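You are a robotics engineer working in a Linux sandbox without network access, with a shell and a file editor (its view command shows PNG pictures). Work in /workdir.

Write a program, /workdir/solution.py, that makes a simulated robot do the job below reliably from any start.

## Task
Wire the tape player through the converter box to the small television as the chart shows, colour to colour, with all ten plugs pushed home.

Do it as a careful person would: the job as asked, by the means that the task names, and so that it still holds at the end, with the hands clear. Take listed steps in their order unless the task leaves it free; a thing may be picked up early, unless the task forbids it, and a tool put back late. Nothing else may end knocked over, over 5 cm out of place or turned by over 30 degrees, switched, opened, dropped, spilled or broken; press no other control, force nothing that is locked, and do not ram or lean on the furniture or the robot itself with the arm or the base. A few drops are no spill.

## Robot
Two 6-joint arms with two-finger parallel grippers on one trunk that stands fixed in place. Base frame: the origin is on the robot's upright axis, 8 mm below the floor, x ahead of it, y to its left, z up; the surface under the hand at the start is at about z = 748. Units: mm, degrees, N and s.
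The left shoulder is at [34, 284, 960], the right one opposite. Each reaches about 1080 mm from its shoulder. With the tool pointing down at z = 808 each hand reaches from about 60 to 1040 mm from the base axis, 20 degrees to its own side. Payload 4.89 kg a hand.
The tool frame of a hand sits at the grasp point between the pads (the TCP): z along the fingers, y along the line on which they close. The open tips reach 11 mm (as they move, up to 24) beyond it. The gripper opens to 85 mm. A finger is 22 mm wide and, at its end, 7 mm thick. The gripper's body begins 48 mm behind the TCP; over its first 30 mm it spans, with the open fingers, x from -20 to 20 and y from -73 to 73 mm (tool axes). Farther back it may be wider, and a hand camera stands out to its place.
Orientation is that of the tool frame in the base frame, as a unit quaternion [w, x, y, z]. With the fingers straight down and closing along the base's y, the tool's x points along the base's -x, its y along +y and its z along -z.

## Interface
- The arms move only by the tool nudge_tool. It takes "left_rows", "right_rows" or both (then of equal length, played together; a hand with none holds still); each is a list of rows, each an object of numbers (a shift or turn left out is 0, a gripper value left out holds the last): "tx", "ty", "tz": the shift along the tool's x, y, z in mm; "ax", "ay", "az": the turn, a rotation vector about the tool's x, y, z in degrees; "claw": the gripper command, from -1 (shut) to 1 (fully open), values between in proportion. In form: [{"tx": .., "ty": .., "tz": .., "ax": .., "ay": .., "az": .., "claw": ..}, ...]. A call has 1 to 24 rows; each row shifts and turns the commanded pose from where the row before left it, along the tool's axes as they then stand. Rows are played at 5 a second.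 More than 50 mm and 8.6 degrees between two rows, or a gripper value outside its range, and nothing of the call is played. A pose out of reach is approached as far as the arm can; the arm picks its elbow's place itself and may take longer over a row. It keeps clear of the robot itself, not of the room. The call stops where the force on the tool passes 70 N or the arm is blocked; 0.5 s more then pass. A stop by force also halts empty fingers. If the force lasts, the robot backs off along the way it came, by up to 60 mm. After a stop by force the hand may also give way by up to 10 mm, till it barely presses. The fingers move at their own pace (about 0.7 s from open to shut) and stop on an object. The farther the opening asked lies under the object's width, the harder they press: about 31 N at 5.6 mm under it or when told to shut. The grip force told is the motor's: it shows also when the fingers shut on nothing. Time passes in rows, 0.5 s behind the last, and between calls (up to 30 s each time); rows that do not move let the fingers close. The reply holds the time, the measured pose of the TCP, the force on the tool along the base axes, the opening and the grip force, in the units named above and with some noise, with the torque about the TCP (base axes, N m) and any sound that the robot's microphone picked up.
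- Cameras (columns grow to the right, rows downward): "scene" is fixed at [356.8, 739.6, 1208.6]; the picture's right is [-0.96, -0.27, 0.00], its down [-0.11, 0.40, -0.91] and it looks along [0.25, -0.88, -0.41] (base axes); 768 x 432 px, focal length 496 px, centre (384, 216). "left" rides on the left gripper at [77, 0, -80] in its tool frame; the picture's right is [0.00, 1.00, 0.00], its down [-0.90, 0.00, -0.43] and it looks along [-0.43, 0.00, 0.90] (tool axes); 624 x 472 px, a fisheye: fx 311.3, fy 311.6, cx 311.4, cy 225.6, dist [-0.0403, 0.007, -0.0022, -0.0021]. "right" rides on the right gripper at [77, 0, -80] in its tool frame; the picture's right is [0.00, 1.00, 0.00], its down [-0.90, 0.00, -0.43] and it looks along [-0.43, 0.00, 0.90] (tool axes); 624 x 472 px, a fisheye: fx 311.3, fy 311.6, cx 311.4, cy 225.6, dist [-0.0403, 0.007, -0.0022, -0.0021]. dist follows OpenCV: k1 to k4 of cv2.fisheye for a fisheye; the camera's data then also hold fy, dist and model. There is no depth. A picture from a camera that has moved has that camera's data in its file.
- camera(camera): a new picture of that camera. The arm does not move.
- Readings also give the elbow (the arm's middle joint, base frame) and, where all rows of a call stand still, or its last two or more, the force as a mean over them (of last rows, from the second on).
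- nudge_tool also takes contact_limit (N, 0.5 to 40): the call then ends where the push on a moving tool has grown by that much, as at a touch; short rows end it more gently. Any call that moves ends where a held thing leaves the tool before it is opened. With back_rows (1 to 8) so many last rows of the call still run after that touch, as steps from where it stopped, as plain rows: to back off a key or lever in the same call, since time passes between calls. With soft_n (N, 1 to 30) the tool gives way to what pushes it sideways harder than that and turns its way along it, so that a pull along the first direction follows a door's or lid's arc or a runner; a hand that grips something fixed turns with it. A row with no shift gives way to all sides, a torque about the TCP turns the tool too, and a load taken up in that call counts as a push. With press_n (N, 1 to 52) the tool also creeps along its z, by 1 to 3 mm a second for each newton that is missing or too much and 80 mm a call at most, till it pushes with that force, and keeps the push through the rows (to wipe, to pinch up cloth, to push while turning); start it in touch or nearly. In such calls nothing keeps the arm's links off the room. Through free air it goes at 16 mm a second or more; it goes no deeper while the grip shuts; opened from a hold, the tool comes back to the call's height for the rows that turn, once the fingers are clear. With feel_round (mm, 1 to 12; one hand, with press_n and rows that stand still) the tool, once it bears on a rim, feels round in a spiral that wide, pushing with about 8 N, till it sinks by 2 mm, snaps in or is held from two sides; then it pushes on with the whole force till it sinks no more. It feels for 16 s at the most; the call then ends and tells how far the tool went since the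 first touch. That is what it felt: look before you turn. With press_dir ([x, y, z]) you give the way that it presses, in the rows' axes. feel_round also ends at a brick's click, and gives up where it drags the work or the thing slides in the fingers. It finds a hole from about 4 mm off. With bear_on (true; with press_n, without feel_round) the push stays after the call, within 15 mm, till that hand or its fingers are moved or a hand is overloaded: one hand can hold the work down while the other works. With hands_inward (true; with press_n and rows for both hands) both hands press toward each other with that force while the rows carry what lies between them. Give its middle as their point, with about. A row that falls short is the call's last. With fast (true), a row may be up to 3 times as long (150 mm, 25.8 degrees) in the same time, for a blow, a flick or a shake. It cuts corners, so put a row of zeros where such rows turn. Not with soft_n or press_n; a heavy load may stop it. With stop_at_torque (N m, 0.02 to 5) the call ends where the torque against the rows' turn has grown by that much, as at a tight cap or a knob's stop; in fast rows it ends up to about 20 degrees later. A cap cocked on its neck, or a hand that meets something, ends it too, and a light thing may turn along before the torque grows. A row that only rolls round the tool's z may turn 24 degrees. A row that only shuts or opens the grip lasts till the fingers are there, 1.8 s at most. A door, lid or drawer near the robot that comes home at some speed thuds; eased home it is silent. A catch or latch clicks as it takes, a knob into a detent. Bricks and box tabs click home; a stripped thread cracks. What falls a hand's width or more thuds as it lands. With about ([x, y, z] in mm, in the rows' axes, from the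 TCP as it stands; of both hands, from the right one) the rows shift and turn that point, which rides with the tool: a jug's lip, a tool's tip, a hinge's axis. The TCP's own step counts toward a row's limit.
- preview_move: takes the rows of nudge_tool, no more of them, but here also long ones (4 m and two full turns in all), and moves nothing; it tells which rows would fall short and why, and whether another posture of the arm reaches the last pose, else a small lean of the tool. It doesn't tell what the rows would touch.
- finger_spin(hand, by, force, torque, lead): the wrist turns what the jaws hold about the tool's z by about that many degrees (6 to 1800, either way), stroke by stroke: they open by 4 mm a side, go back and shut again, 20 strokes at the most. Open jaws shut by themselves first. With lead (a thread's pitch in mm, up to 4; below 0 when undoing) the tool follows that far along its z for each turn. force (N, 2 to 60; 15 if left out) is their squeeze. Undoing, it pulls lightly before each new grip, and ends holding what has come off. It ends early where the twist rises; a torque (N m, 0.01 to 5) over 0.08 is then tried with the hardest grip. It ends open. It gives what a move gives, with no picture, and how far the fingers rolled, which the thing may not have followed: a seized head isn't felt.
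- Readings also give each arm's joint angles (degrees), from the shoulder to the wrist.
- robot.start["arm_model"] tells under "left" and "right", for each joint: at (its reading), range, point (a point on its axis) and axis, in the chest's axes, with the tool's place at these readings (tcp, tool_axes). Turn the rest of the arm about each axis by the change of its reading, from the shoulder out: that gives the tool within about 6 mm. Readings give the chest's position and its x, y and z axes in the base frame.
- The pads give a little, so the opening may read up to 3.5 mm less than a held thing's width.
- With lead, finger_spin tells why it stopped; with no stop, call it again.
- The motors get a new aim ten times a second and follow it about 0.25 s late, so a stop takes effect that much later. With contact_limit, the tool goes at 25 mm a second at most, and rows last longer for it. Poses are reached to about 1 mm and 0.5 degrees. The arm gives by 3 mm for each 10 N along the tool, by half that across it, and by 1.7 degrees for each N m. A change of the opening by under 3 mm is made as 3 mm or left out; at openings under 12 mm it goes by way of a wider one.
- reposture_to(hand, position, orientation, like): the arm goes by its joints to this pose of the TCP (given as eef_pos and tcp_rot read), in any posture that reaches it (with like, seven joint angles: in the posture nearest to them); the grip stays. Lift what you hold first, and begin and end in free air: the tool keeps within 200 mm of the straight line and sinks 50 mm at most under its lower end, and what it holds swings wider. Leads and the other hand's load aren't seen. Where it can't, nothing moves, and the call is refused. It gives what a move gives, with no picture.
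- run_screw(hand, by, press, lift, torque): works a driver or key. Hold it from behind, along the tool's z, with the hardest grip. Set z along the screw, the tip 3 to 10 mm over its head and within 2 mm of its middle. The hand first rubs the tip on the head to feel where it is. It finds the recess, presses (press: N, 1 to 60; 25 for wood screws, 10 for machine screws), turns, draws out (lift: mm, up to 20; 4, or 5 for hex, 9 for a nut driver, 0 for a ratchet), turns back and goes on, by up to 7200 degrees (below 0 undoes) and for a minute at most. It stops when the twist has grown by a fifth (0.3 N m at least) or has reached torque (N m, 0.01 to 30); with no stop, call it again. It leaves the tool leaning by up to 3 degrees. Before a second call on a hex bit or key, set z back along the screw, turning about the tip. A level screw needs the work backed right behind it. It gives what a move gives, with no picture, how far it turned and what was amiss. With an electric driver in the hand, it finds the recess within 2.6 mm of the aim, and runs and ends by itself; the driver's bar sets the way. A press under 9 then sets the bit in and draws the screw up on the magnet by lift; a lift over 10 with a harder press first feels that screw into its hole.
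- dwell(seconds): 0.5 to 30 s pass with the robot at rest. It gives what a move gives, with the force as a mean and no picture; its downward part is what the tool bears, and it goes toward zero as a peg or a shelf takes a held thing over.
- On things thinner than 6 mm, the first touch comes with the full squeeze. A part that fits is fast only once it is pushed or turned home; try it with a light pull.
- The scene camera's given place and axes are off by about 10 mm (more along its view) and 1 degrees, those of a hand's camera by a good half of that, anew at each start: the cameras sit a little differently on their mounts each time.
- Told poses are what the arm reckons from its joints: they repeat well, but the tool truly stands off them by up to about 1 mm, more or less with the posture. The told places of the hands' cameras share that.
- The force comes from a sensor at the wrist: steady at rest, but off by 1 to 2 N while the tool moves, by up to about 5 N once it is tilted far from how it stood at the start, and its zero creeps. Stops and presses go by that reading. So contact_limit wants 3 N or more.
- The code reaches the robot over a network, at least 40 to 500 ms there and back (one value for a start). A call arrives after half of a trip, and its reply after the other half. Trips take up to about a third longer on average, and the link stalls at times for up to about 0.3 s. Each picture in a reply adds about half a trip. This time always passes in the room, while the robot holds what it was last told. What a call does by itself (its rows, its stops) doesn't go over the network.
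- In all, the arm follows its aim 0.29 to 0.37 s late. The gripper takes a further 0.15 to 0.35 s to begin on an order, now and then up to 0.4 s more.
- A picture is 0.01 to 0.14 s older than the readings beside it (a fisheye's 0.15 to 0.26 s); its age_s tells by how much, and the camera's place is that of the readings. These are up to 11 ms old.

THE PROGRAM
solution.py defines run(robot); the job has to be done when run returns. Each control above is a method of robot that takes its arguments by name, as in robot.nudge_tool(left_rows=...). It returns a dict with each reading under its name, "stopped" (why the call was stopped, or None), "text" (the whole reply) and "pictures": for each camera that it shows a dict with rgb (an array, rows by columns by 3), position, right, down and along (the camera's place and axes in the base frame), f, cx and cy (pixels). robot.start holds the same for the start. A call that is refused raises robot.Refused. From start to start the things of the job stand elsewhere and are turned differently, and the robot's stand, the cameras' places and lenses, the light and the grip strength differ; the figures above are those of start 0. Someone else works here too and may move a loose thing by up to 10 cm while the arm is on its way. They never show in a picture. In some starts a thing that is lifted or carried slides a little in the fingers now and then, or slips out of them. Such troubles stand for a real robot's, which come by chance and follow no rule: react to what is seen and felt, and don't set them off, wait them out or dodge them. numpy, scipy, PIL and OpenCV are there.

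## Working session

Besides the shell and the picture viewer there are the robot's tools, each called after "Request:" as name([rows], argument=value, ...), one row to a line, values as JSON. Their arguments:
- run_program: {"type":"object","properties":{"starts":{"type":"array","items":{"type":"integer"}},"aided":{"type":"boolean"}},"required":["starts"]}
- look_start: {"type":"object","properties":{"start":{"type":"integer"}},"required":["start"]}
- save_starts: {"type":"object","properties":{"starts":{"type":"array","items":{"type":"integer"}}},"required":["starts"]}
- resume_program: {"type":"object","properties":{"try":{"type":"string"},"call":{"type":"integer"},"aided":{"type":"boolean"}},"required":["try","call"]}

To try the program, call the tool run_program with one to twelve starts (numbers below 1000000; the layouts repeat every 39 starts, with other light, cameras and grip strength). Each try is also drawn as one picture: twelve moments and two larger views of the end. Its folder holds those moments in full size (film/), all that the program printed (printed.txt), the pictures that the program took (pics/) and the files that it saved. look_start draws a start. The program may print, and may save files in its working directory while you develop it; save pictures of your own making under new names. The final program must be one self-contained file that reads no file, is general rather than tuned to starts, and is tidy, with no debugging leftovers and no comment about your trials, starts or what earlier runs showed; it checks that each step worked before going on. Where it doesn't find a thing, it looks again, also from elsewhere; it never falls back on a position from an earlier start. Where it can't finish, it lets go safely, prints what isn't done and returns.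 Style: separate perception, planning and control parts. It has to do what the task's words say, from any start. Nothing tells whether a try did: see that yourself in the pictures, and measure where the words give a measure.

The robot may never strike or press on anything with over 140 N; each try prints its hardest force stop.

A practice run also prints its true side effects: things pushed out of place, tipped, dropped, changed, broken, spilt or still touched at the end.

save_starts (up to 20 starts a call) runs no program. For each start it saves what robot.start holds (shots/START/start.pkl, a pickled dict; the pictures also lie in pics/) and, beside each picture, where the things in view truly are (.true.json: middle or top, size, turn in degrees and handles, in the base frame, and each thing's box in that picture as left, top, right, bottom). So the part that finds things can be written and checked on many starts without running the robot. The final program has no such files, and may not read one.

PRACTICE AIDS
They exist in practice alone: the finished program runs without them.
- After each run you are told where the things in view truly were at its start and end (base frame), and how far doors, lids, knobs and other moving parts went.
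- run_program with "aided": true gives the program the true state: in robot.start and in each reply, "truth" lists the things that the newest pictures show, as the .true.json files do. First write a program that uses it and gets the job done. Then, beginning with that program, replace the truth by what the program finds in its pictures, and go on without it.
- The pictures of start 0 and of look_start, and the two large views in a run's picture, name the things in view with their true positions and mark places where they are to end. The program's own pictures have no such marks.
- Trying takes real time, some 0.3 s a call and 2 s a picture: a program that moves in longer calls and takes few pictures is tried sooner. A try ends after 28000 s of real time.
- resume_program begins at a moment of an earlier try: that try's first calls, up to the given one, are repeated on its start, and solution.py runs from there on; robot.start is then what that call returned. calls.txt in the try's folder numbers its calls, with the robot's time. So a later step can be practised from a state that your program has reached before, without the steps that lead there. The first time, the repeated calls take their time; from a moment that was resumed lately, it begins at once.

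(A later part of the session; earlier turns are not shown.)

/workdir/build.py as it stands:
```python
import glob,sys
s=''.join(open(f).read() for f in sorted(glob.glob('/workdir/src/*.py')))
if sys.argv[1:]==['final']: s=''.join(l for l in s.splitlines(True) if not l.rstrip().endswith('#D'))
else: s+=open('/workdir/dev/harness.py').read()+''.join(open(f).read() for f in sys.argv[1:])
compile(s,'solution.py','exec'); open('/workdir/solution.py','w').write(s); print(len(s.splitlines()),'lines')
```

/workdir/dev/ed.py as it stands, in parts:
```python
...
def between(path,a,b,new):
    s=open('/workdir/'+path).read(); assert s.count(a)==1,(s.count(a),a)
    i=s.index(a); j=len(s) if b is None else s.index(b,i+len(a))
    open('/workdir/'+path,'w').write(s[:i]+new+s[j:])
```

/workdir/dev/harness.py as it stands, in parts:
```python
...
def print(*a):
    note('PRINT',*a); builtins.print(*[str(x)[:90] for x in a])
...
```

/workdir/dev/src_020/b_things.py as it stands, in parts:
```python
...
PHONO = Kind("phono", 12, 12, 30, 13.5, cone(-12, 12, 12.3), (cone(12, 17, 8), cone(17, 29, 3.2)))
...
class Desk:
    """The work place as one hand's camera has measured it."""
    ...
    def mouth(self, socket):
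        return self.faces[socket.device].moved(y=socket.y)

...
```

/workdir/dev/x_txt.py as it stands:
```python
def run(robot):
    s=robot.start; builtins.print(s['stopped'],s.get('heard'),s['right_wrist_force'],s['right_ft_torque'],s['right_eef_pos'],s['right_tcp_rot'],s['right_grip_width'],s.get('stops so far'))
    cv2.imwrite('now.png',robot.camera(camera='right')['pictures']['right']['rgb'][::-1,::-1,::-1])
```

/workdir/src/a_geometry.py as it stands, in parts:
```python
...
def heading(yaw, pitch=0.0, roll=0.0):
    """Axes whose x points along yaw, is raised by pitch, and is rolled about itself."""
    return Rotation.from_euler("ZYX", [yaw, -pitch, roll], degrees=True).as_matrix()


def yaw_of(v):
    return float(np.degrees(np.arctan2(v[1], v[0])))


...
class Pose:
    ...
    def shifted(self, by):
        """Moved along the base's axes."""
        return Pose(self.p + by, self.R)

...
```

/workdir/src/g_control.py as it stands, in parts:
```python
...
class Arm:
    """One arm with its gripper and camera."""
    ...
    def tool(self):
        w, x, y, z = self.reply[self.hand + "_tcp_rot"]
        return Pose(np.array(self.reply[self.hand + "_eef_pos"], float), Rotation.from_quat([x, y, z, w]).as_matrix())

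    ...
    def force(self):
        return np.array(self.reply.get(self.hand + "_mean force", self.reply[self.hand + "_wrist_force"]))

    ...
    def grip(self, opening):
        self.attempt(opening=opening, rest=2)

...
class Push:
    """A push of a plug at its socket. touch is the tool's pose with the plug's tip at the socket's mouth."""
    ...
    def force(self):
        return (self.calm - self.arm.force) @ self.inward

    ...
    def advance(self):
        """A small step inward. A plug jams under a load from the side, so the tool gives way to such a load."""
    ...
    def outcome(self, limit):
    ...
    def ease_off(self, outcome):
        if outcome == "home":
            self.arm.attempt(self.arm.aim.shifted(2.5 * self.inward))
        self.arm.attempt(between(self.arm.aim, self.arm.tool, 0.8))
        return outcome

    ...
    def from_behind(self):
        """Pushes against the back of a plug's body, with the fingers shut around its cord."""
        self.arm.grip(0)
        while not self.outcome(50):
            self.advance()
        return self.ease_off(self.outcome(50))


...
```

Request:
resume_program(try="026_start1007", call=138, aided=true)

```text
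start 1007: the program ran to its end; ended at 219 s after 1 calls; force stops 0; side effects: none; picture: runs/031_start1007/film.png
truly, at the start (base frame, mm): white audio lead middle [592.0, 315.0, 742.0]; white audio plug middle [703.0, 389.0, 746.0], turned -81.0 degrees; white audio plug middle [721.0, 280.0, 746.0], turned -81.0 degrees; yellow video lead middle [503.0, 31.0, 742.0]; yellow video plug middle [601.0, 122.0, 746.0], turned -71.0 degrees; yellow video plug middle [636.0, 18.0, 746.0], turned -71.0 degrees; red audio lead middle [604.0, -166.0, 745.0]; red audio plug middle [668.0, -57.0, 746.0], turned -58.0 degrees; red audio plug middle [745.0, -146.0, 746.0], turned -63.0 degrees; black picture lead middle [579.0, -201.0, 742.0]; black picture plug middle [669.0, -109.0, 745.0], turned -71.0 degrees; black picture plug middle [716.0, -221.0, 745.0], turned -74.0 degrees; grey power lead middle [644.0, -205.0, 743.0]; grey power plug middle [769.0, -223.0, 746.0], turned -122.0 degrees; grey power plug middle [719.0, -319.0, 745.0], turned -127.0 degrees; small television middle [901.0, -300.0, 838.0], turned -78.0 degrees
truly, at the end (base frame, mm): white audio lead middle [592.0, 315.0, 742.0]; white audio plug middle [703.0, 389.0, 746.0], turned -81.0 degrees; white audio plug middle [721.0, 280.0, 746.0], turned -81.0 degrees; yellow video lead middle [502.0, 32.0, 742.0]; yellow video plug middle [594.0, 136.0, 746.0], turned -63.0 degrees; yellow video plug middle [636.0, 18.0, 746.0], turned -71.0 degrees; red audio lead middle [653.0, 107.0, 760.0]; red audio plug middle [783.0, 183.0, 781.0], turned -82.0 degrees; red audio plug middle [756.0, 77.0, 782.0], turned -84.0 degrees; black picture lead middle [579.0,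 -201.0, 742.0]; black picture plug middle [670.0, -106.0, 745.0], turned -73.0 degrees; black picture plug middle [716.0, -221.0, 745.0], turned -75.0 degrees; grey power lead middle [641.0, -200.0, 743.0]; grey power plug middle [758.0, -220.0, 746.0], turned -129.0 degrees; grey power plug middle [719.0, -319.0, 745.0], turned -127.0 degrees; tape player middle [896.0, 339.0, 784.0], turned -83.0 degrees
None None [0.5, -0.9, 0.6] [0.09, 0.06, 0.06] [752.4, 75.8, 800.8] [0.113, -0.054, 0.992, 0.007] 17.6 None
```

Request:
resume_program(try="026_start1007", call=137, aided=true)

```text
start 1007: the program ran to its end; ended at 217 s after 1 calls; force stops 0; side effects: tv red lead b is still touched; picture: runs/032_start1007/film.png
truly, at the start (base frame, mm): white audio lead middle [592.0, 315.0, 742.0]; white audio plug middle [703.0, 389.0, 746.0], turned -81.0 degrees; white audio plug middle [721.0, 280.0, 746.0], turned -81.0 degrees; yellow video lead middle [503.0, 31.0, 742.0]; yellow video plug middle [601.0, 122.0, 746.0], turned -71.0 degrees; yellow video plug middle [636.0, 18.0, 746.0], turned -71.0 degrees; red audio lead middle [604.0, -166.0, 745.0]; red audio plug middle [668.0, -57.0, 746.0], turned -58.0 degrees; red audio plug middle [745.0, -146.0, 746.0], turned -63.0 degrees; black picture lead middle [579.0, -201.0, 742.0]; black picture plug middle [669.0, -109.0, 745.0], turned -71.0 degrees; black picture plug middle [716.0, -221.0, 745.0], turned -74.0 degrees; grey power lead middle [644.0, -205.0, 743.0]; grey power plug middle [769.0, -223.0, 746.0], turned -122.0 degrees; grey power plug middle [719.0, -319.0, 745.0], turned -127.0 degrees; small television middle [901.0, -300.0, 838.0], turned -78.0 degrees
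truly, at the end (base frame, mm): white audio lead middle [592.0, 315.0, 742.0]; white audio plug middle [703.0, 389.0, 746.0], turned -81.0 degrees; white audio plug middle [721.0, 280.0, 746.0], turned -81.0 degrees; yellow video lead middle [502.0, 32.0, 742.0]; yellow video plug middle [594.0, 136.0, 746.0], turned -63.0 degrees; yellow video plug middle [636.0, 18.0, 746.0], turned -71.0 degrees; red audio lead middle [653.0, 107.0, 760.0]; red audio plug middle [783.0, 183.0, 781.0], turned -82.0 degrees; red audio plug middle [756.0, 77.0, 782.0], turned -84.0 degrees; black picture lead middle [579.0, -201.0, 742.0]; black picture plug middle [670.0, -106.0, 745.0], turned -73.0 degrees; black picture plug middle [716.0, -221.0, 745.0], turned -75.0 degrees; grey power lead middle [641.0, -200.0, 743.0]; grey power plug middle [758.0, -220.0, 746.0], turned -129.0 degrees; grey power plug middle [719.0, -319.0, 745.0], turned -127.0 degrees; tape player middle [896.0, 339.0, 784.0], turned -83.0 degrees
None None [-3.2, 0.7, -0.4] [0.12, -0.03, 0.08] [752.0, 75.7, 801.1] [0.113, -0.058, 0.992, 0.007] 12.3 None
```

```bash
cd /workdir; sed -i "s/right/left/g" dev/x_txt.py; python build.py dev/x_txt.py
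```

```text
1855 lines
```

Request:
resume_program(try="026_start1007", call=155, aided=true)

```text
start 1007: the program ran to its end; ended at 249 s after 1 calls; force stops 1, the hardest at 70 N; side effects: tv red lead b is still touched; tv red lead is still touched; picture: runs/033_start1007/film.png
truly, at the start (base frame, mm): white audio lead middle [592.0, 315.0, 742.0]; white audio plug middle [703.0, 389.0, 746.0], turned -81.0 degrees; white audio plug middle [721.0, 280.0, 746.0], turned -81.0 degrees; yellow video lead middle [503.0, 31.0, 742.0]; yellow video plug middle [601.0, 122.0, 746.0], turned -71.0 degrees; yellow video plug middle [636.0, 18.0, 746.0], turned -71.0 degrees; red audio lead middle [604.0, -166.0, 745.0]; red audio plug middle [668.0, -57.0, 746.0], turned -58.0 degrees; red audio plug middle [745.0, -146.0, 746.0], turned -63.0 degrees; black picture lead middle [579.0, -201.0, 742.0]; black picture plug middle [669.0, -109.0, 745.0], turned -71.0 degrees; black picture plug middle [716.0, -221.0, 745.0], turned -74.0 degrees; grey power lead middle [644.0, -205.0, 743.0]; grey power plug middle [769.0, -223.0, 746.0], turned -122.0 degrees; grey power plug middle [719.0, -319.0, 745.0], turned -127.0 degrees; small television middle [901.0, -300.0, 838.0], turned -78.0 degrees
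truly, at the end (base frame, mm): white audio lead middle [592.0, 315.0, 742.0]; white audio plug middle [703.0, 389.0, 746.0], turned -81.0 degrees; white audio plug middle [721.0, 280.0, 746.0], turned -81.0 degrees; yellow video lead middle [502.0, 32.0, 742.0]; yellow video plug middle [594.0, 136.0, 746.0], turned -63.0 degrees; yellow video plug middle [636.0, 18.0, 746.0], turned -71.0 degrees; red audio lead middle [654.0, 107.0, 758.0]; red audio plug middle [783.0, 183.0, 781.0], turned -82.0 degrees; red audio plug middle [756.0, 76.0, 781.0], turned -83.0 degrees; black picture lead middle [579.0, -201.0, 742.0]; black picture plug middle [670.0, -106.0, 745.0], turned -73.0 degrees; black picture plug middle [716.0, -221.0, 745.0], turned -75.0 degrees; grey power lead middle [641.0, -200.0, 743.0]; grey power plug middle [758.0, -220.0, 746.0], turned -129.0 degrees; grey power plug middle [719.0, -319.0, 745.0], turned -127.0 degrees; tape player middle [896.0, 339.0, 784.0], turned -83.0 degrees
stopped in row 1 (left hand): the force on the tool passed its limit at 70 N (the readings are from after the stop); the commanded pose is now the measured one None [-2.4, -0.2, 4.1] [0.04, -0.06, 0.02] [719.9, 72.2, 802.5] [0.121, -0.056, 0.991, 0.008] 2.8 1, the hardest at 70 N
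```

View /workdir/runs/033_start1007/now.png

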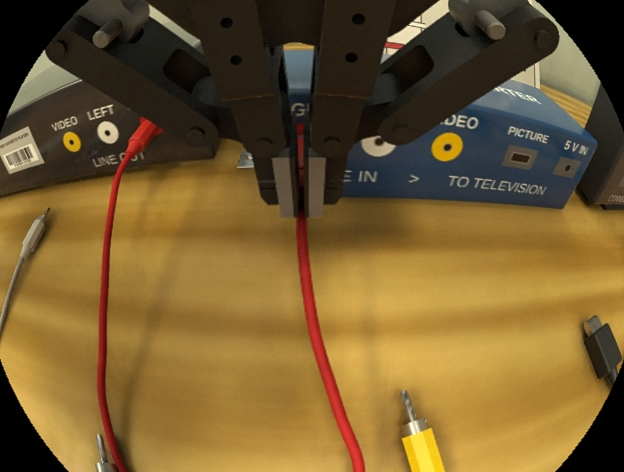

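```bash
cd /workdir; cat > dev/x_beh.py <<'EOF'
def note(*a): pass
def run(robot):
    arm=Arm(robot,'left',Desk()); mouth=Pose(arm.tool.p,heading(yaw_of(-arm.tool.R[:,0])))
    builtins.print(robot.start.get('stops so far'),arm.opening)
    p=Push(arm,arm.tool.shifted(-6*mouth.R[:,0]),mouth,PHONO)
    arm.grip(7); builtins.print(arm.reply['stopped'],arm.opening,arm.force)
    while not p.outcome(50):
        p.advance(); builtins.print(round(p.depth,1),arm.force.round(),arm.opening,end='; ')
    builtins.print(p.ease_off(p.outcome(50)))
EOF
python build.py dev/x_beh.py; sed -n '586,596p' runs/026_start1006/calls.txt | tr '\n' ';'
```

```text
1861 lines
586 1037.7 s camera;587 1039.9 s nudge_tool;588 1042.5 s nudge_tool;589 1043.8 s nudge_tool;590 1045.1 s nudge_tool;591 1046.7 s nudge_tool;592 1047.8 s nudge_tool;593 1048.9 s nudge_tool;594 1050.0 s nudge_tool;595 1051.1 s nudge_tool;596 1052.2 s nudge_tool;
```

Request:
resume_program(try="026_start1007", call=154, aided=true)

```text
start 1007: the program ran to its end; ended at 255 s after 7 calls; force stops 0; side effects: tv red lead b is still touched; picture: runs/034_start1007/film.png
truly, at the start (base frame, mm): white audio lead middle [592.0, 315.0, 742.0]; white audio plug middle [703.0, 389.0, 746.0], turned -81.0 degrees; white audio plug middle [721.0, 280.0, 746.0], turned -81.0 degrees; yellow video lead middle [503.0, 31.0, 742.0]; yellow video plug middle [601.0, 122.0, 746.0], turned -71.0 degrees; yellow video plug middle [636.0, 18.0, 746.0], turned -71.0 degrees; red audio lead middle [604.0, -166.0, 745.0]; red audio plug middle [668.0, -57.0, 746.0], turned -58.0 degrees; red audio plug middle [745.0, -146.0, 746.0], turned -63.0 degrees; black picture lead middle [579.0, -201.0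, 742.0]; black picture plug middle [669.0, -109.0, 745.0], turned -71.0 degrees; black picture plug middle [716.0, -221.0, 745.0], turned -74.0 degrees; grey power lead middle [644.0, -205.0, 743.0]; grey power plug middle [769.0, -223.0, 746.0], turned -122.0 degrees; grey power plug middle [719.0, -319.0, 745.0], turned -127.0 degrees; small television middle [901.0, -300.0, 838.0], turned -78.0 degrees
truly, at the end (base frame, mm): white audio lead middle [592.0, 315.0, 742.0]; white audio plug middle [703.0, 389.0, 746.0], turned -81.0 degrees; white audio plug middle [721.0, 280.0, 746.0], turned -81.0 degrees; yellow video lead middle [502.0, 32.0, 742.0]; yellow video plug middle [594.0, 136.0, 746.0], turned -63.0 degrees; yellow video plug middle [636.0, 18.0, 746.0], turned -71.0 degrees; red audio lead middle [654.0, 107.0, 759.0]; red audio plug middle [783.0, 183.0, 781.0], turned -82.0 degrees; red audio plug middle [758.0, 77.0, 781.0], turned -83.0 degrees; black picture lead middle [579.0, -201.0, 742.0]; black picture plug middle [670.0, -106.0, 745.0], turned -73.0 degrees; black picture plug middle [716.0, -221.0, 745.0], turned -75.0 degrees; grey power lead middle [641.0, -200.0, 743.0]; grey power plug middle [758.0, -220.0, 746.0], turned -129.0 degrees; grey power plug middle [719.0, -319.0, 745.0], turned -127.0 degrees; tape player middle [896.0, 339.0, 784.0], turned -83.0 degrees
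None 22.4
None 7.3 [-0.81 -0.08  0.82]
6.8 [-3. -1.  1.] 7.3; 8.5 [-6. -1.  3.] 7.3; 8.9 [-12.  -1.   3.] 7.6; 10.9 [-10.  -1.   1.] 7.6; home
```

```bash
cd /workdir; sed -i "s/Arm(robot,'left',Desk())/Arm(robot,min(HANDS,key=lambda h:robot.start[h+'_eef_pos'][2]),Desk())/; s/-6\*mouth/-3*mouth/" dev/x_beh.py; python build.py dev/x_beh.py; awk '$2>552 && $2<571' runs/024_start167/calls.txt | tr '\n' ';'; grep -A16 "confirm grey plug in the converter" runs/024_start167/log.txt | head -18 | cut -c1-90
```

```text
1861 lines
314 552.8 s nudge_tool;315 553.2 s camera;316 555.8 s nudge_tool;317 558.4 s nudge_tool;318 559.9 s nudge_tool;319 561.4 s nudge_tool;320 562.8 s nudge_tool;321 564.9 s nudge_tool;322 566.7 s nudge_tool;323 568.0 s nudge_tool;324 569.2 s nudge_tool;325 570.5 s nudge_tool;[553s v81] confirm grey plug in the converter empty False 0.97 [-2.6  0.4 -2.1] barrel [ 8
[563s v81] calm [ 0.9  0.6 -1.9]
[567s v81]   STOP stopped in row 1 (right hand): the held thing left the tool; the command
[567s v81]    cmd 2.5 [5.1 0.3 2. ] [-0.7 -0.   1.2]  
[568s v81]    cmd 2.5 [5.4 0.3 2.2] [-9.4 -1.2  2. ]  
[569s v81]    cmd 1.4 [5.6 0.2 2.2] [-11.5   0.5   2.1]  
[570s v81]    cmd 1.4 [5.6 0.  2. ] [-16.7  -1.5   1.4]  STALL
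[572s v81]    cmd 1.4 [5.7 0.  2.1] [-18.8  -0.    2. ]  STALL
[573s v81]    cmd 1.4 [5.8 0.1 2.2] [-22.9  -0.7   2.2]  STALL
[574s v81]    cmd 1.4 [6.  0.2 2.5] [-26.4  -0.8   1.9]  STALL
[576s v81]    cmd 1.4 [6.3 0.5 2.8] [-29.9  -1.4   2.4]  STALL
[577s v81]    cmd 1.4 [7.2 0.7 3.4] [-30.5  -0.1   3.3]  
[578s v81]   HEARD snap
[578s v81]    cmd 0.3 [11.6 -0.3  7. ] [-21.2  -1.    4.7] snap 
[580s v82] push behind home 11.7 0.0 barrel [ 815 -134  773] y-4 p0 s0.00 err[-0.2  0.3  1
[591s v83] overview ['usb [ 706 -372  737] y-55 p1 s0.94 err[-2.8  0.1  0.2] -2 1']
[591s v83] ===== grey plug in the television right
--
```

Request:
resume_program(try="026_start1006", call=590, aided=true)

```text
start 1006: the program ran to its end; ended at 1057 s after 10 calls; force stops 0; side effects: tv white lead b is still touched; picture: runs/035_start1006/film.png
truly, at the start (base frame, mm): white audio lead middle [482.0, 306.0, 751.0]; white audio plug middle [554.0, 423.0, 755.0], turned -57.0 degrees; white audio plug middle [610.0, 329.0, 755.0], turned -56.0 degrees; yellow video lead middle [549.0, 323.0, 753.0]; yellow video plug middle [660.0, 402.0, 755.0], turned -82.0 degrees; yellow video plug middle [675.0, 293.0, 755.0], turned -74.0 degrees; red audio lead middle [569.0, 94.0, 752.0]; red audio plug middle [664.0, 189.0, 755.0], turned -69.0 degrees; red audio plug middle [703.0, 86.0, 755.0], turned -69.0 degrees; black picture lead middle [522.0, 36.0, 753.0]; black picture plug middle [628.0, 113.0, 755.0], turned -77.0 degrees; black picture plug middle [651.0, 6.0, 755.0], turned -80.0 degrees; grey power lead middle [555.0, -111.0, 752.0]; grey power plug middle [685.0, -89.0, 755.0], turned -105.0 degrees; grey power plug middle [656.0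, -195.0, 755.0], turned -105.0 degrees; tape player middle [864.0, 496.0, 794.0], turned -82.0 degrees
truly, at the end (base frame, mm): white audio lead middle [589.0, 245.0, 761.0]; white audio plug middle [558.0, 422.0, 755.0], turned -15.0 degrees; white audio plug middle [766.0, 198.0, 791.0], turned -83.0 degrees; yellow video lead middle [653.0, 278.0, 769.0]; yellow video plug middle [741.0, 419.0, 791.0], turned -82.0 degrees; yellow video plug middle [771.0, 159.0, 791.0], turned -83.0 degrees; red audio lead middle [640.0, 271.0, 767.0]; red audio plug middle [752.0, 340.0, 791.0], turned -82.0 degrees; red audio plug middle [761.0, 238.0, 791.0], turned -83.0 degrees; black picture lead middle [675.0, -9.0, 772.0]; black picture plug middle [775.0, 103.0, 791.0], turned -82.0 degrees; black picture plug middle [789.0, -108.0, 791.0], turned -84.0 degrees; grey power lead middle [666.0, -9.0, 773.0]; grey power plug middle [781.0, 54.0, 791.0], turned -83.0 degrees; grey power plug middle [786.0, -58.0, 792.0], turned -86.0 degrees; wiring chart middle [1060.0, 113.0, 856.0], turned -95.0 degrees
None 22.0
None 7.6 [0.05 0.7  1.08]
3.4 [-4.  1.  2.] 8.0; 5.3 [-8.  0.  3.] 7.6; 5.7 [-15.  -0.   3.] 7.6; 5.8 [-17.  -1.   4.] 7.6; 6.0 [-20.  -2.   2.] 7.6; 6.3 [-26.  -3.   3.] 7.6; 10.1 [-19.  -1.   1.] 7.6; home
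```

Request:
resume_program(try="024_start167", call=320, aided=true)

```text
start 167: the program ran to its end; ended at 587 s after 18 calls; force stops 0; side effects: tv grey lead a is still touched; picture: runs/036_start167/film.png
truly, at the start (base frame, mm): white audio lead middle [611.0, 281.0, 735.0]; white audio plug middle [730.0, 349.0, 737.0], turned -84.0 degrees; white audio plug middle [734.0, 240.0, 737.0], turned -83.0 degrees; yellow video lead middle [609.0, 194.0, 734.0]; yellow video plug middle [743.0, 195.0, 737.0], turned -113.0 degrees; yellow video plug middle [699.0, 94.0, 737.0], turned -114.0 degrees; red audio lead middle [628.0, 48.0, 734.0]; red audio plug middle [760.0, 25.0, 737.0], turned -124.0 degrees; red audio plug middle [699.0, -66.0, 737.0], turned -124.0 degrees; black picture lead middle [605.0, -167.0, 734.0]; black picture plug middle [731.0, -129.0, 737.0], turned -98.0 degrees; black picture plug middle [716.0, -238.0, 737.0], turned -98.0 degrees; grey power lead middle [632.0, -280.0, 734.0]; grey power plug middle [773.0, -288.0, 737.0], turned -128.0 degrees; grey power plug middle [705.0, -375.0, 737.0], turned -128.0 degrees; small television middle [889.0, -350.0, 830.0], turned -94.0 degrees
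truly, at the end (base frame, mm): white audio lead middle [611.0, 281.0, 735.0]; white audio plug middle [730.0, 349.0, 737.0], turned -84.0 degrees; white audio plug middle [734.0, 240.0, 737.0], turned -83.0 degrees; yellow video lead middle [609.0, 194.0, 734.0]; yellow video plug middle [743.0, 195.0, 737.0], turned -113.0 degrees; yellow video plug middle [699.0, 94.0, 737.0], turned -114.0 degrees; red audio lead middle [726.0, 114.0, 754.0]; red audio plug middle [859.0, 149.0, 773.0], turned -88.0 degrees; red audio plug middle [831.0, 49.0, 773.0], turned -94.0 degrees; black picture lead middle [703.0, -184.0, 752.0]; black picture plug middle [820.0, -86.0, 773.0], turned -92.0 degrees; black picture plug middle [807.0, -294.0, 773.0], turned -95.0 degrees; grey power lead middle [665.0, -222.0, 740.0]; grey power plug middle [817.0, -136.0, 772.0], turned -91.0 degrees; grey power plug middle [706.0, -374.0, 737.0], turned -142.0 degrees; small television middle [889.0, -350.0, 830.0], turned -94.0 degrees
None 22.1
None 7.9 [ 0.75  0.42 -1.46]
5.6 [-0.  1. -0.] 7.9; 6.1 [-8. -2.  3.] 8.8; 6.2 [-9. -0. -0.] 6.5; 6.2 [-10.   1.  -2.] 6.0; 6.4 [-13.   1.  -1.] 6.0; 6.5 [-17.   1.   0.] 6.0; 6.9 [-22.   1.   1.] 6.0; 7.0 [-25.   1.  -0.] 6.5; 6.9 [-30.   1.   0.] 6.5; 7.0 [-32.   2.   0.] 6.0; 7.3 [-35.   2.  -1.] 6.5; 7.8 [-39.   1.   0.] 6.5; 8.8 [-41.   2.   2.] 6.5; 8.9 [-40.   1.   0.] 6.5; 12.4 [-32.   2.   2.] 6.0; home
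```

```bash
cd /workdir; cat > /tmp/e7.py <<'EOF'
exec(open('/workdir/dev/ed.py').read())
between('src/g_control.py','    def from_behind(self):','\n\n@contextmanager',
'''    def from_behind(self):
        """Pushes against the back of a plug's body, with the fingers loosely around its boot."""
        self.arm.grip(7)
        while not (outcome := self.outcome(55)):
            self.advance()
        return self.ease_off(outcome)
''')
EOF
python /tmp/e7.py; python build.py final; cp solution.py dev/final_2.py; diff dev/final_1.py solution.py
```

```text
1755 lines
1417,1419c1417,1419
<         """Pushes against the back of a plug's body, with the fingers shut around its cord."""
<         self.arm.grip(0)
<         while not self.outcome(50):
---
>         """Pushes against the back of a plug's body, with the fingers loosely around its boot."""
>         self.arm.grip(7)
>         while not (outcome := self.outcome(55)):
1421c1421
<         return self.ease_off(self.outcome(50))
---
>         return self.ease_off(outcome)
```

Request:
run_program(starts=[1013,1014,1015,1016,1017,1018,1019,1020,1021,1022,1023,1024])

```text
start 1013: the program ran to its end; ended at 939 s after 631 calls; force stops 0; side effects: none; picture: runs/037_start1013/film.png
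truly, at the start (base frame, mm): white audio lead middle [636.0, 168.0, 750.0]; white audio plug middle [771.0, 177.0, 753.0], turned -110.0 degrees; white audio plug middle [731.0, 73.0, 753.0], turned -109.0 degrees; yellow video lead middle [645.0, 43.0, 749.0]; yellow video plug middle [754.0, 123.0, 753.0], turned -81.0 degrees; yellow video plug middle [776.0, 15.0, 753.0], turned -79.0 degrees; red audio lead middle [618.0, -81.0, 749.0]; red audio plug middle [742.0, -30.0, 753.0], turned -92.0 degrees; red audio plug middle [738.0, -140.0, 753.0], turned -92.0 degrees; black picture lead middle [621.0, -129.0, 750.0]; black picture plug middle [751.0, -93.0, 753.0], turned -96.0 degrees; black picture plug middle [727.0, -200.0, 753.0], turned -99.0 degrees; grey power lead middle [641.0, -345.0, 749.0]; grey power plug middle [771.0, -366.0, 753.0], turned -124.0 degrees; grey power plug middle [710.0, -457.0, 753.0], turned -124.0 degrees; small television middle [911.0, -406.0, 846.0], turned -86.0 degrees
truly, at the end (base frame, mm): white audio lead middle [716.0, 39.0, 767.0]; white audio plug middle [834.0, 129.0, 789.0], turned -89.0 degrees; white audio plug middle [830.0, -51.0, 788.0], turned -89.0 degrees; yellow video lead middle [729.0, 36.0, 765.0]; yellow video plug middle [833.0, 169.0, 788.0], turned -89.0 degrees; yellow video plug middle [830.0, -91.0, 789.0], turned -90.0 degrees; red audio lead middle [713.0, 31.0, 765.0]; red audio plug middle [834.0, 89.0, 788.0], turned -89.0 degrees; red audio plug middle [829.0, -11.0, 788.0], turned -89.0 degrees; black picture lead middle [720.0, -241.0, 765.0]; black picture plug middle [829.0, -146.0, 788.0], turned -89.0 degrees; black picture plug middle [823.0, -361.0, 788.0], turned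 -87.0 degrees; grey power lead middle [708.0, -251.0, 768.0]; grey power plug middle [829.0, -196.0, 789.0], turned -89.0 degrees; grey power plug middle [819.0, -312.0, 789.0], turned -86.0 degrees
All ten plugs are home.

start 1014: the program ran to its end; ended at 1045 s after 618 calls; force stops 0; side effects: none; picture: runs/037_start1014/film.png
truly, at the start (base frame, mm): white audio lead middle [554.0, 274.0, 748.0]; white audio plug middle [674.0, 333.0, 751.0], turned -88.0 degrees; white audio plug middle [678.0, 223.0, 751.0], turned -88.0 degrees; yellow video lead middle [585.0, 147.0, 748.0]; yellow video plug middle [719.0, 158.0, 751.0], turned -110.0 degrees; yellow video plug middle [682.0, 55.0, 751.0], turned -110.0 degrees; red audio lead middle [574.0, -23.0, 748.0]; red audio plug middle [705.0, 5.0, 751.0], turned -102.0 degrees; red audio plug middle [682.0, -102.0, 751.0], turned -102.0 degrees; black picture lead middle [474.0, -80.0, 748.0]; black picture plug middle [591.0, -20.0, 751.0], turned -87.0 degrees; black picture plug middle [595.0, -130.0, 751.0], turned -88.0 degrees; grey power lead middle [504.0, -375.0, 748.0]; grey power plug middle [623.0, -317.0, 751.0], turned -89.0 degrees; grey power plug middle [625.0, -428.0, 751.0], turned -89.0 degrees; tape player middle [895.0, 260.0, 790.0], turned -95.0 degrees
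truly, at the end (base frame, mm): white audio lead middle [631.0, 88.0, 768.0]; white audio plug middle [756.0, 171.0, 788.0], turned -95.0 degrees; white audio plug middle [737.0, -13.0, 787.0], turned -95.0 degrees; yellow video lead middle [644.0, 89.0, 765.0]; yellow video plug middle [760.0, 211.0, 787.0], turned -94.0 degrees; yellow video plug middle [733.0, -53.0, 787.0], turned -95.0 degrees; red audio lead middle [631.0, 81.0, 760.0]; red audio plug middle [753.0, 131.0, 787.0], turned -95.0 degrees; red audio plug middle [740.0, 26.0, 787.0], turned -95.0 degrees; black picture lead middle [606.0, -195.0, 764.0]; black picture plug middle [726.0, -108.0, 787.0], turned -94.0 degrees; black picture plug middle [707.0, -302.0, 787.0], turned -94.0 degrees; grey power lead middle [599.0, -192.0, 766.0]; grey power plug middle [722.0, -158.0, 787.0], turned -95.0 degrees; grey power plug middle [710.0, -252.0, 787.0], turned -93.0 degrees; small television middle [789.0, -357.0, 844.0], turned -93.0 degrees
All ten plugs are home.

start 1015: the program ran to its end; ended at 1178 s after 623 calls; force stops 0; side effects: none; picture: runs/037_start1015/film.png
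truly, at the start (base frame, mm): white audio lead middle [544.0, 272.0, 737.0]; white audio plug middle [665.0, 328.0, 740.0], turned -89.0 degrees; white audio plug middle [667.0, 218.0, 740.0], turned -89.0 degrees; yellow video lead middle [548.0, 102.0, 737.0]; yellow video plug middle [653.0, 184.0, 740.0], turned -76.0 degrees; yellow video plug middle [679.0, 77.0, 740.0], turned -76.0 degrees; red audio lead middle [535.0, -64.0, 737.0]; red audio plug middle [635.0, 25.0, 740.0], turned -73.0 degrees; red audio plug middle [668.0, -81.0, 740.0], turned -73.0 degrees; black picture lead middle [550.0, -219.0, 737.0]; black picture plug middle [663.0, -152.0, 740.0], turned -84.0 degrees; black picture plug middle [675.0, -262.0, 740.0], turned -84.0 degrees; grey power lead middle [574.0, -444.0, 737.0]; grey power plug middle [660.0, -344.0, 740.0], turned -66.0 degrees; grey power plug middle [705.0, -445.0, 740.0], turned -66.0 degrees; small television middle [846.0, -354.0, 833.0], turned -89.0 degrees
truly, at the end (base frame, mm): white audio lead middle [613.0, 70.0, 755.0]; white audio plug middle [725.0, 170.0, 776.0], turned -88.0 degrees; white audio plug middle [729.0, -19.0, 776.0], turned -88.0 degrees; yellow video lead middle [626.0, 72.0, 754.0]; yellow video plug middle [724.0, 210.0, 776.0], turned -87.0 degrees; yellow video plug middle [732.0, -59.0, 776.0], turned -88.0 degrees; red audio lead middle [609.0, 69.0, 752.0]; red audio plug middle [727.0, 130.0, 776.0], turned -88.0 degrees; red audio plug middle [729.0, 21.0, 776.0], turned -88.0 degrees; black picture lead middle [635.0, -221.0, 754.0]; black picture plug middle [731.0, -114.0, 776.0], turned -86.0 degrees; black picture plug middle [761.0, -307.0, 776.0], turned -89.0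 degrees; grey power lead middle [630.0, -219.0, 755.0]; grey power plug middle [734.0, -164.0, 775.0], turned -88.0 degrees; grey power plug middle [759.0, -256.0, 777.0], turned -88.0 degrees
All ten plugs are home.

start 1016: the program ran to its end; ended at 1027 s after 621 calls; force stops 0; side effects: none; picture: runs/037_start1016/film.png
truly, at the start (base frame, mm): white audio lead middle [594.0, 280.0, 737.0]; white audio plug middle [717.0, 324.0, 740.0], turned -95.0 degrees; white audio plug middle [715.0, 214.0, 740.0], turned -99.0 degrees; yellow video lead middle [640.0, 225.0, 736.0]; yellow video plug middle [769.0, 259.0, 740.0], turned -99.0 degrees; yellow video plug middle [751.0, 151.0, 740.0], turned -99.0 degrees; red audio lead middle [602.0, 85.0, 736.0]; red audio plug middle [734.0, 107.0, 740.0], turned -105.0 degrees; red audio plug middle [705.0, 0.0, 740.0], turned -105.0 degrees; black picture lead middle [644.0, -113.0, 737.0]; black picture plug middle [773.0, -65.0, 740.0], turned -118.0 degrees; black picture plug middle [722.0, -162.0, 740.0], turned -118.0 degrees; grey power lead middle [544.0, -209.0, 734.0]; grey power plug middle [654.0, -138.0, 740.0], turned -81.0 degrees; grey power plug middle [670.0, -247.0, 740.0], turned -82.0 degrees; tape player middle [941.0, 389.0, 779.0], turned -85.0 degrees
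truly, at the end (base frame, mm): white audio lead middle [702.0, 180.0, 754.0]; white audio plug middle [822.0, 275.0, 776.0], turned -83.0 degrees; white audio plug middle [812.0, 92.0, 775.0], turned -86.0 degrees; yellow video lead middle [713.0, 181.0, 753.0]; yellow video plug middle [818.0, 315.0, 775.0], turned -84.0 degrees; yellow video plug middle [815.0, 52.0, 776.0], turned -86.0 degrees; red audio lead middle [701.0, 167.0, 753.0]; red audio plug middle [826.0, 236.0, 775.0], turned -84.0 degrees; red audio plug middle [809.0, 132.0, 775.0], turned -85.0 degrees; black picture lead middle [730.0, -144.0, 752.0]; black picture plug middle [816.0, -3.0, 775.0], turned -85.0 degrees; black picture plug middle [833.0, -221.0, 776.0], turned -88.0 degrees; grey power lead middle [708.0, -117.0, 755.0]; grey power plug middle [821.0, -53.0, 775.0], turned -86.0 degrees; grey power plug middle [830.0, -171.0, 776.0], turned -87.0 degrees
All ten plugs are home.

start 1017: the program ran to its end; ended at 1106 s after 775 calls; force stops 0; side effects: none; picture: runs/037_start1017/film.png
truly, at the start (base frame, mm): white audio lead middle [591.0, 110.0, 746.0]; white audio plug middle [705.0, 174.0, 751.0], turned -81.0 degrees; white audio plug middle [722.0, 66.0, 751.0], turned -90.0 degrees; yellow video lead middle [674.0, 34.0, 749.0]; yellow video plug middle [803.0, 107.0, 751.0], turned -80.0 degrees; yellow video plug middle [785.0, -3.0, 751.0], turned -76.0 degrees; red audio lead middle [671.0, -82.0, 748.0]; red audio plug middle [784.0, -39.0, 751.0], turned -100.0 degrees; red audio plug middle [800.0, -146.0, 751.0], turned -98.0 degrees; black picture lead middle [672.0, -92.0, 750.0]; black picture plug middle [811.0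, -130.0, 751.0], turned -121.0 degrees; black picture plug middle [727.0, -187.0, 751.0], turned -112.0 degrees; grey power lead middle [561.0, -296.0, 746.0]; grey power plug middle [677.0, -234.0, 751.0], turned -86.0 degrees; grey power plug middle [684.0, -343.0, 751.0], turned -86.0 degrees; small television middle [909.0, -417.0, 844.0], turned -94.0 degrees
truly, at the end (base frame, mm): white audio lead middle [764.0, 33.0, 767.0]; white audio plug middle [897.0, 114.0, 787.0], turned -90.0 degrees; white audio plug middle [861.0, -67.0, 787.0], turned -95.0 degrees; yellow video lead middle [775.0, 33.0, 764.0]; yellow video plug middle [897.0, 154.0, 787.0], turned -90.0 degrees; yellow video plug middle [858.0, -107.0, 787.0], turned -95.0 degrees; red audio lead middle [766.0, 11.0, 761.0]; red audio plug middle [896.0, 74.0, 787.0], turned -91.0 degrees; red audio plug middle [865.0, -27.0, 787.0], turned -95.0 degrees; black picture lead middle [730.0, -245.0, 765.0]; black picture plug middle [850.0, -162.0, 787.0], turned -94.0 degrees; black picture plug middle [829.0, -361.0, 787.0], turned -95.0 degrees; grey power lead middle [723.0, -245.0, 766.0]; grey power plug middle [846.0, -211.0, 787.0], turned -95.0 degrees; grey power plug middle [832.0, -312.0, 788.0], turned -93.0 degrees
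grey lead: stopped in row 3 (right hand): the held thing left the tool; the commanded pose is now the measured one
grey lead: the grey plug in the converter isn't home
grey lead: the grey plug in the converter isn't home
grey lead: the grey plug in the converter won't go home
grey lead: the grey plug in the converter has to be put in again
yellow lead: the fingers shut to 0 mm instead of 4 mm
All ten plugs are home.

start 1018: the program ran to its end; ended at 1037 s after 665 calls; force stops 0; side effects: none; picture: runs/037_start1018/film.png
truly, at the start (base frame, mm): white audio lead middle [626.0, 312.0, 735.0]; white audio plug middle [757.0, 338.0, 739.0], turned -103.0 degrees; white audio plug middle [732.0, 231.0, 739.0], turned -103.0 degrees; yellow video lead middle [619.0, 112.0, 735.0]; yellow video plug middle [743.0, 163.0, 739.0], turned -92.0 degrees; yellow video plug middle [739.0, 53.0, 739.0], turned -92.0 degrees; red audio lead middle [544.0, -95.0, 735.0]; red audio plug middle [646.0, -11.0, 739.0], turned -74.0 degrees; red audio plug middle [679.0, -115.0, 739.0], turned -78.0 degrees; black picture lead middle [501.0, -129.0, 736.0]; black picture plug middle [610.0, -53.0, 738.0], turned -79.0 degrees; black picture plug middle [627.0, -162.0, 738.0], turned -82.0 degrees; grey power lead middle [446.0, -374.0, 734.0]; grey power plug middle [538.0, -279.0, 739.0], turned -69.0 degrees; grey power plug middle [578.0, -382.0, 738.0], turned -69.0 degrees; tape player middle [923.0, 263.0, 777.0], turned -95.0 degrees
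truly, at the end (base frame, mm): white audio lead middle [661.0, 90.0, 754.0]; white audio plug middle [783.0, 175.0, 774.0], turned -95.0 degrees; white audio plug middle [768.0, -13.0, 774.0], turned -96.0 degrees; yellow video lead middle [674.0, 89.0, 750.0]; yellow video plug middle [787.0, 215.0, 774.0], turned -95.0 degrees; yellow video plug middle [763.0, -53.0, 774.0], turned -96.0 degrees; red audio lead middle [661.0, 81.0, 745.0]; red audio plug middle [780.0, 135.0, 774.0], turned -95.0 degrees; red audio plug middle [772.0, 26.0, 774.0], turned -96.0 degrees; black picture lead middle [636.0, -198.0, 751.0]; black picture plug middle [755.0, -108.0, 774.0], turned -95.0 degrees; black picture plug middle [738.0, -303.0, 774.0], turned -91.0 degrees; grey power lead middle [628.0, -193.0, 753.0]; grey power plug middle [750.0, -157.0, 774.0], turned -97.0 degrees; grey power plug middle [738.0, -253.0, 774.0], turned -90.0 degrees; small television middle [822.0, -354.0, 831.0], turned -90.0 degrees
black lead: the fingers came down on something
All ten plugs are home.

start 1019: the program ran to its end; ended at 1007 s after 615 calls; force stops 0; side effects: none; picture: runs/037_start1019/film.png
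truly, at the start (base frame, mm): white audio lead middle [540.0, 157.0, 737.0]; white audio plug middle [623.0, 262.0, 740.0], turned -66.0 degrees; white audio plug middle [674.0, 163.0, 740.0], turned -63.0 degrees; yellow video lead middle [529.0, 150.0, 738.0]; yellow video plug middle [647.0, 214.0, 740.0], turned -81.0 degrees; yellow video plug middle [654.0, 100.0, 740.0], turned -91.0 degrees; red audio lead middle [530.0, -14.0, 737.0]; red audio plug middle [599.0, 88.0, 740.0], turned -71.0 degrees; red audio plug middle [689.0, -46.0, 740.0], turned -87.0 degrees; black picture lead middle [549.0, -22.0, 736.0]; black picture plug middle [679.0, -1.0, 740.0], turned -106.0 degrees; black picture plug middle [649.0, -107.0, 740.0], turned -105.0 degrees; grey power lead middle [597.0, -285.0, 736.0]; grey power plug middle [726.0, -255.0, 740.0], turned -101.0 degrees; grey power plug middle [704.0, -363.0, 740.0], turned -101.0 degrees; small television middle [869.0, -316.0, 833.0], turned -86.0 degrees
truly, at the end (base frame, mm): white audio lead middle [625.0, 92.0, 751.0]; white audio plug middle [720.0, 211.0, 776.0], turned -83.0 degrees; white audio plug middle [742.0, 32.0, 776.0], turned -83.0 degrees; yellow video lead middle [634.0, 103.0, 753.0]; yellow video plug middle [716.0, 250.0, 775.0], turned -83.0 degrees; yellow video plug middle [747.0, -8.0, 775.0], turned -84.0 degrees; red audio lead middle [629.0, 77.0, 762.0]; red audio plug middle [725.0, 171.0, 775.0], turned -83.0 degrees; red audio plug middle [737.0, 72.0, 775.0], turned -83.0 degrees; black picture lead middle [656.0, -180.0, 753.0]; black picture plug middle [751.0, -63.0, 776.0], turned -82.0 degrees; black picture plug middle [781.0, -271.0, 775.0], turned -88.0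 degrees; grey power lead middle [652.0, -180.0, 753.0]; grey power plug middle [757.0, -112.0, 775.0], turned -83.0 degrees; grey power plug middle [778.0, -221.0, 776.0], turned -86.0 degrees
All ten plugs are home.

start 1020: the program ran to its end; ended at 919 s after 606 calls; force stops 0; side effects: none; picture: runs/037_start1020/film.png
truly, at the start (base frame, mm): white audio lead middle [572.0, 204.0, 750.0]; white audio plug middle [665.0, 303.0, 753.0], turned -65.0 degrees; white audio plug middle [703.0, 207.0, 753.0], turned -67.0 degrees; yellow video lead middle [578.0, 106.0, 751.0]; yellow video plug middle [703.0, 145.0, 753.0], turned -94.0 degrees; yellow video plug middle [696.0, 40.0, 753.0], turned -100.0 degrees; red audio lead middle [663.0, -14.0, 751.0]; red audio plug middle [771.0, 58.0, 753.0], turned -79.0 degrees; red audio plug middle [791.0, -50.0, 753.0], turned -79.0 degrees; black picture lead middle [604.0, -150.0, 750.0]; black picture plug middle [724.0, -95.0, 753.0], turned -90.0 degrees; black picture plug middle [724.0, -205.0, 753.0], turned -90.0 degrees; grey power lead middle [662.0, -360.0, 750.0]; grey power plug middle [759.0, -271.0, 753.0], turned -72.0 degrees; grey power plug middle [793.0, -375.0, 753.0], turned -72.0 degrees; small television middle [929.0, -397.0, 846.0], turned -87.0 degrees
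truly, at the end (base frame, mm): white audio lead middle [707.0, 42.0, 769.0]; white audio plug middle [823.0, 134.0, 789.0], turned -90.0 degrees; white audio plug middle [824.0, -46.0, 789.0], turned -90.0 degrees; yellow video lead middle [719.0, 43.0, 767.0]; yellow video plug middle [822.0, 174.0, 789.0], turned -89.0 degrees; yellow video plug middle [824.0, -86.0, 789.0], turned -90.0 degrees; red audio lead middle [706.0, 36.0, 767.0]; red audio plug middle [823.0, 94.0, 789.0], turned -90.0 degrees; red audio plug middle [823.0, -6.0, 789.0], turned -90.0 degrees; black picture lead middle [724.0, -251.0, 764.0]; black picture plug middle [822.0, -141.0, 789.0], turned -89.0 degrees; black picture plug middle [842.0, -351.0, 788.0], turned -88.0 degrees; grey power lead middle [715.0, -253.0, 766.0]; grey power plug middle [822.0, -191.0, 789.0], turned -90.0 degrees; grey power plug middle [840.0, -301.0, 789.0], turned -87.0 degrees
All ten plugs are home.

start 1021: the program ran to its end; ended at 1084 s after 645 calls; force stops 0; side effects: none; picture: runs/037_start1021/film.png
truly, at the start (base frame, mm): white audio lead middle [477.0, 361.0, 748.0]; white audio plug middle [593.0, 427.0, 752.0], turned -84.0 degrees; white audio plug middle [603.0, 319.0, 752.0], turned -84.0 degrees; yellow video lead middle [562.0, 232.0, 749.0]; yellow video plug middle [690.0, 271.0, 752.0], turned -98.0 degrees; yellow video plug middle [676.0, 162.0, 752.0], turned -98.0 degrees; red audio lead middle [594.0, -41.0, 754.0]; red audio plug middle [697.0, 41.0, 752.0], turned -75.0 degrees; red audio plug middle [725.0, -66.0, 752.0], turned -75.0 degrees; black picture lead middle [500.0, 6.0, 748.0]; black picture plug middle [629.0,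 31.0, 752.0], turned -104.0 degrees; black picture plug middle [603.0, -76.0, 752.0], turned -104.0 degrees; grey power lead middle [568.0, -186.0, 749.0]; grey power plug middle [673.0, -106.0, 752.0], turned -78.0 degrees; grey power plug middle [697.0, -214.0, 752.0], turned -78.0 degrees; small television middle [849.0, -251.0, 845.0], turned -99.0 degrees
truly, at the end (base frame, mm): white audio lead middle [641.0, 176.0, 767.0]; white audio plug middle [752.0, 280.0, 788.0], turned -86.0 degrees; white audio plug middle [759.0, 91.0, 788.0], turned -89.0 degrees; yellow video lead middle [652.0, 181.0, 766.0]; yellow video plug middle [749.0, 320.0, 788.0], turned -85.0 degrees; yellow video plug middle [760.0, 51.0, 788.0], turned -89.0 degrees; red audio lead middle [640.0, 181.0, 771.0]; red audio plug middle [755.0, 240.0, 788.0], turned -86.0 degrees; red audio plug middle [758.0, 131.0, 788.0], turned -88.0 degrees; black picture lead middle [653.0, -95.0, 766.0]; black picture plug middle [759.0, -4.0, 788.0], turned -87.0 degrees; black picture plug middle [773.0, -188.0, 788.0], turned -100.0 degrees; grey power lead middle [654.0, -93.0, 767.0]; grey power plug middle [761.0, -54.0, 788.0], turned -88.0 degrees; grey power plug middle [782.0, -139.0, 789.0], turned -99.0 degrees
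All ten plugs are home.

start 1022: the program ran to its end; ended at 1201 s after 678 calls; force stops 0; side effects: none; picture: runs/037_start1022/film.png
truly, at the start (base frame, mm): white audio lead middle [553.0, 395.0, 743.0]; white audio plug middle [687.0, 396.0, 747.0], turned -114.0 degrees; white audio plug middle [643.0, 296.0, 747.0], turned -114.0 degrees; yellow video lead middle [488.0, 162.0, 743.0]; yellow video plug middle [622.0, 161.0, 747.0], turned -115.0 degrees; yellow video plug middle [577.0, 61.0, 747.0], turned -114.0 degrees; red audio lead middle [600.0, 77.0, 743.0]; red audio plug middle [716.0, 164.0, 747.0], turned -89.0 degrees; red audio plug middle [718.0, 54.0, 747.0], turned -89.0 degrees; black picture lead middle [526.0, -86.0, 744.0]; black picture plug middle [658.0, -71.0, 747.0], turned -110.0 degrees; black picture plug middle [622.0, -176.0, 747.0], turned -108.0 degrees; grey power lead middle [507.0, -160.0, 743.0]; grey power plug middle [634.0, -120.0, 747.0], turned -96.0 degrees; grey power plug middle [618.0, -230.0, 747.0], turned -98.0 degrees; tape player middle [893.0, 344.0, 786.0], turned -91.0 degrees
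truly, at the end (base frame, mm): white audio lead middle [641.0, 158.0, 762.0]; white audio plug middle [762.0, 245.0, 783.0], turned -91.0 degrees; white audio plug middle [754.0, 67.0, 783.0], turned -92.0 degrees; yellow video lead middle [652.0, 161.0, 762.0]; yellow video plug middle [762.0, 284.0, 782.0], turned -90.0 degrees; yellow video plug middle [752.0, 27.0, 783.0], turned -92.0 degrees; red audio lead middle [645.0, 127.0, 758.0]; red audio plug middle [761.0, 205.0, 782.0], turned -91.0 degrees; red audio plug middle [755.0, 107.0, 783.0], turned -92.0 degrees; black picture lead middle [657.0, -129.0, 774.0]; black picture plug middle [748.0, -28.0, 782.0], turned -90.0 degrees; black picture plug middle [727.0, -242.0, 783.0], turned -89.0 degrees; grey power lead middle [620.0, -126.0, 760.0]; grey power plug middle [747.0, -78.0, 783.0], turned -91.0 degrees; grey power plug middle [725.0, -192.0, 783.0], turned -87.0 degrees; small television middle [814.0, -288.0, 840.0], turned -87.0 degrees
yellow lead: the fingers shut to 3 mm instead of 12 mm
All ten plugs are home.

start 1023: the program ran to its end; ended at 1122 s after 749 calls; force stops 0; side effects: none; picture: runs/037_start1023/film.png
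truly, at the start (base frame, mm): white audio lead middle [587.0, 204.0, 748.0]; white audio plug middle [691.0, 289.0, 751.0], turned -75.0 degrees; white audio plug middle [719.0, 183.0, 751.0], turned -75.0 degrees; yellow video lead middle [460.0, 20.0, 743.0]; yellow video plug middle [593.0, 15.0, 751.0], turned -116.0 degrees; yellow video plug middle [548.0, -74.0, 751.0], turned -109.0 degrees; red audio lead middle [552.0, -228.0, 749.0]; red audio plug middle [661.0, -150.0, 751.0], turned -78.0 degrees; red audio plug middle [683.0, -257.0, 751.0], turned -78.0 degrees; black picture lead middle [537.0, -149.0, 748.0]; black picture plug middle [653.0, -87.0, 751.0], turned -86.0 degrees; black picture plug middle [660.0, -197.0, 751.0], turned -87.0 degrees; grey power lead middle [463.0, -270.0, 748.0]; grey power plug middle [593.0, -247.0, 751.0], turned -103.0 degrees; grey power plug middle [565.0, -352.0, 751.0], turned -105.0 degrees; small television middle [815.0, -429.0, 844.0], turned -94.0 degrees
truly, at the end (base frame, mm): white audio lead middle [648.0, 26.0, 766.0]; white audio plug middle [770.0, 110.0, 788.0], turned -93.0 degrees; white audio plug middle [757.0, -70.0, 787.0], turned -94.0 degrees; yellow video lead middle [660.0, 29.0, 765.0]; yellow video plug middle [773.0, 150.0, 787.0], turned -93.0 degrees; yellow video plug middle [755.0, -109.0, 787.0], turned -94.0 degrees; red audio lead middle [677.0, -37.0, 767.0]; red audio plug middle [767.0, 70.0, 787.0], turned -93.0 degrees; red audio plug middle [760.0, -30.0, 787.0], turned -93.0 degrees; black picture lead middle [664.0, -218.0, 770.0]; black picture plug middle [747.0, -165.0, 788.0], turned -90.0 degrees; black picture plug middle [733.0, -372.0, 787.0], turned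 -98.0 degrees; grey power lead middle [624.0, -263.0, 765.0]; grey power plug middle [745.0, -214.0, 787.0], turned -94.0 degrees; grey power plug middle [737.0, -324.0, 787.0], turned -94.0 degrees; small television middle [815.0, -429.0, 844.0], turned -94.0 degrees
grey lead: the lead is held back
grey lead: the lead is held back
All ten plugs are home.

start 1024: the program ran to its end; ended at 905 s after 612 calls; force stops 0; side effects: none; picture: runs/037_start1024/film.png
truly, at the start (base frame, mm): white audio lead middle [619.0, 135.0, 744.0]; white audio plug middle [742.0, 188.0, 747.0], turned -91.0 degrees; white audio plug middle [740.0, 78.0, 747.0], turned -91.0 degrees; yellow video lead middle [560.0, 58.0, 745.0]; yellow video plug middle [670.0, 133.0, 747.0], turned -80.0 degrees; yellow video plug middle [690.0, 25.0, 747.0], turned -80.0 degrees; red audio lead middle [663.0, -31.0, 747.0]; red audio plug middle [790.0, 7.0, 747.0], turned -100.0 degrees; red audio plug middle [770.0, -101.0, 747.0], turned -100.0 degrees; black picture lead middle [559.0, -178.0, 744.0]; black picture plug middle [652.0, -84.0, 747.0], turned -70.0 degrees; black picture plug middle [690.0, -188.0, 747.0], turned -70.0 degrees; grey power lead middle [571.0, -397.0, 744.0]; grey power plug middle [685.0, -331.0, 747.0], turned -85.0 degrees; grey power plug middle [695.0, -441.0, 747.0], turned -85.0 degrees
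truly, at the end (base frame, mm): white audio lead middle [709.0, 52.0, 761.0]; white audio plug middle [829.0, 139.0, 783.0], turned -93.0 degrees; white audio plug middle [819.0, -41.0, 783.0], turned -94.0 degrees; yellow video lead middle [719.0, 53.0, 762.0]; yellow video plug middle [831.0, 178.0, 783.0], turned -92.0 degrees; yellow video plug middle [817.0, -81.0, 783.0], turned -94.0 degrees; red audio lead middle [711.0, 35.0, 762.0]; red audio plug middle [827.0, 99.0, 783.0], turned -93.0 degrees; red audio plug middle [822.0, -1.0, 783.0], turned -94.0 degrees; black picture lead middle [687.0, -225.0, 761.0]; black picture plug middle [810.0, -136.0, 783.0], turned -93.0 degrees; black picture plug middle [785.0, -334.0, 783.0], turned -94.0 degrees; grey power lead middle [681.0, -220.0, 763.0]; grey power plug middle [807.0, -186.0, 783.0], turned -94.0 degrees; grey power plug middle [788.0, -284.0, 784.0], turned -93.0 degrees
All ten plugs are home.
```

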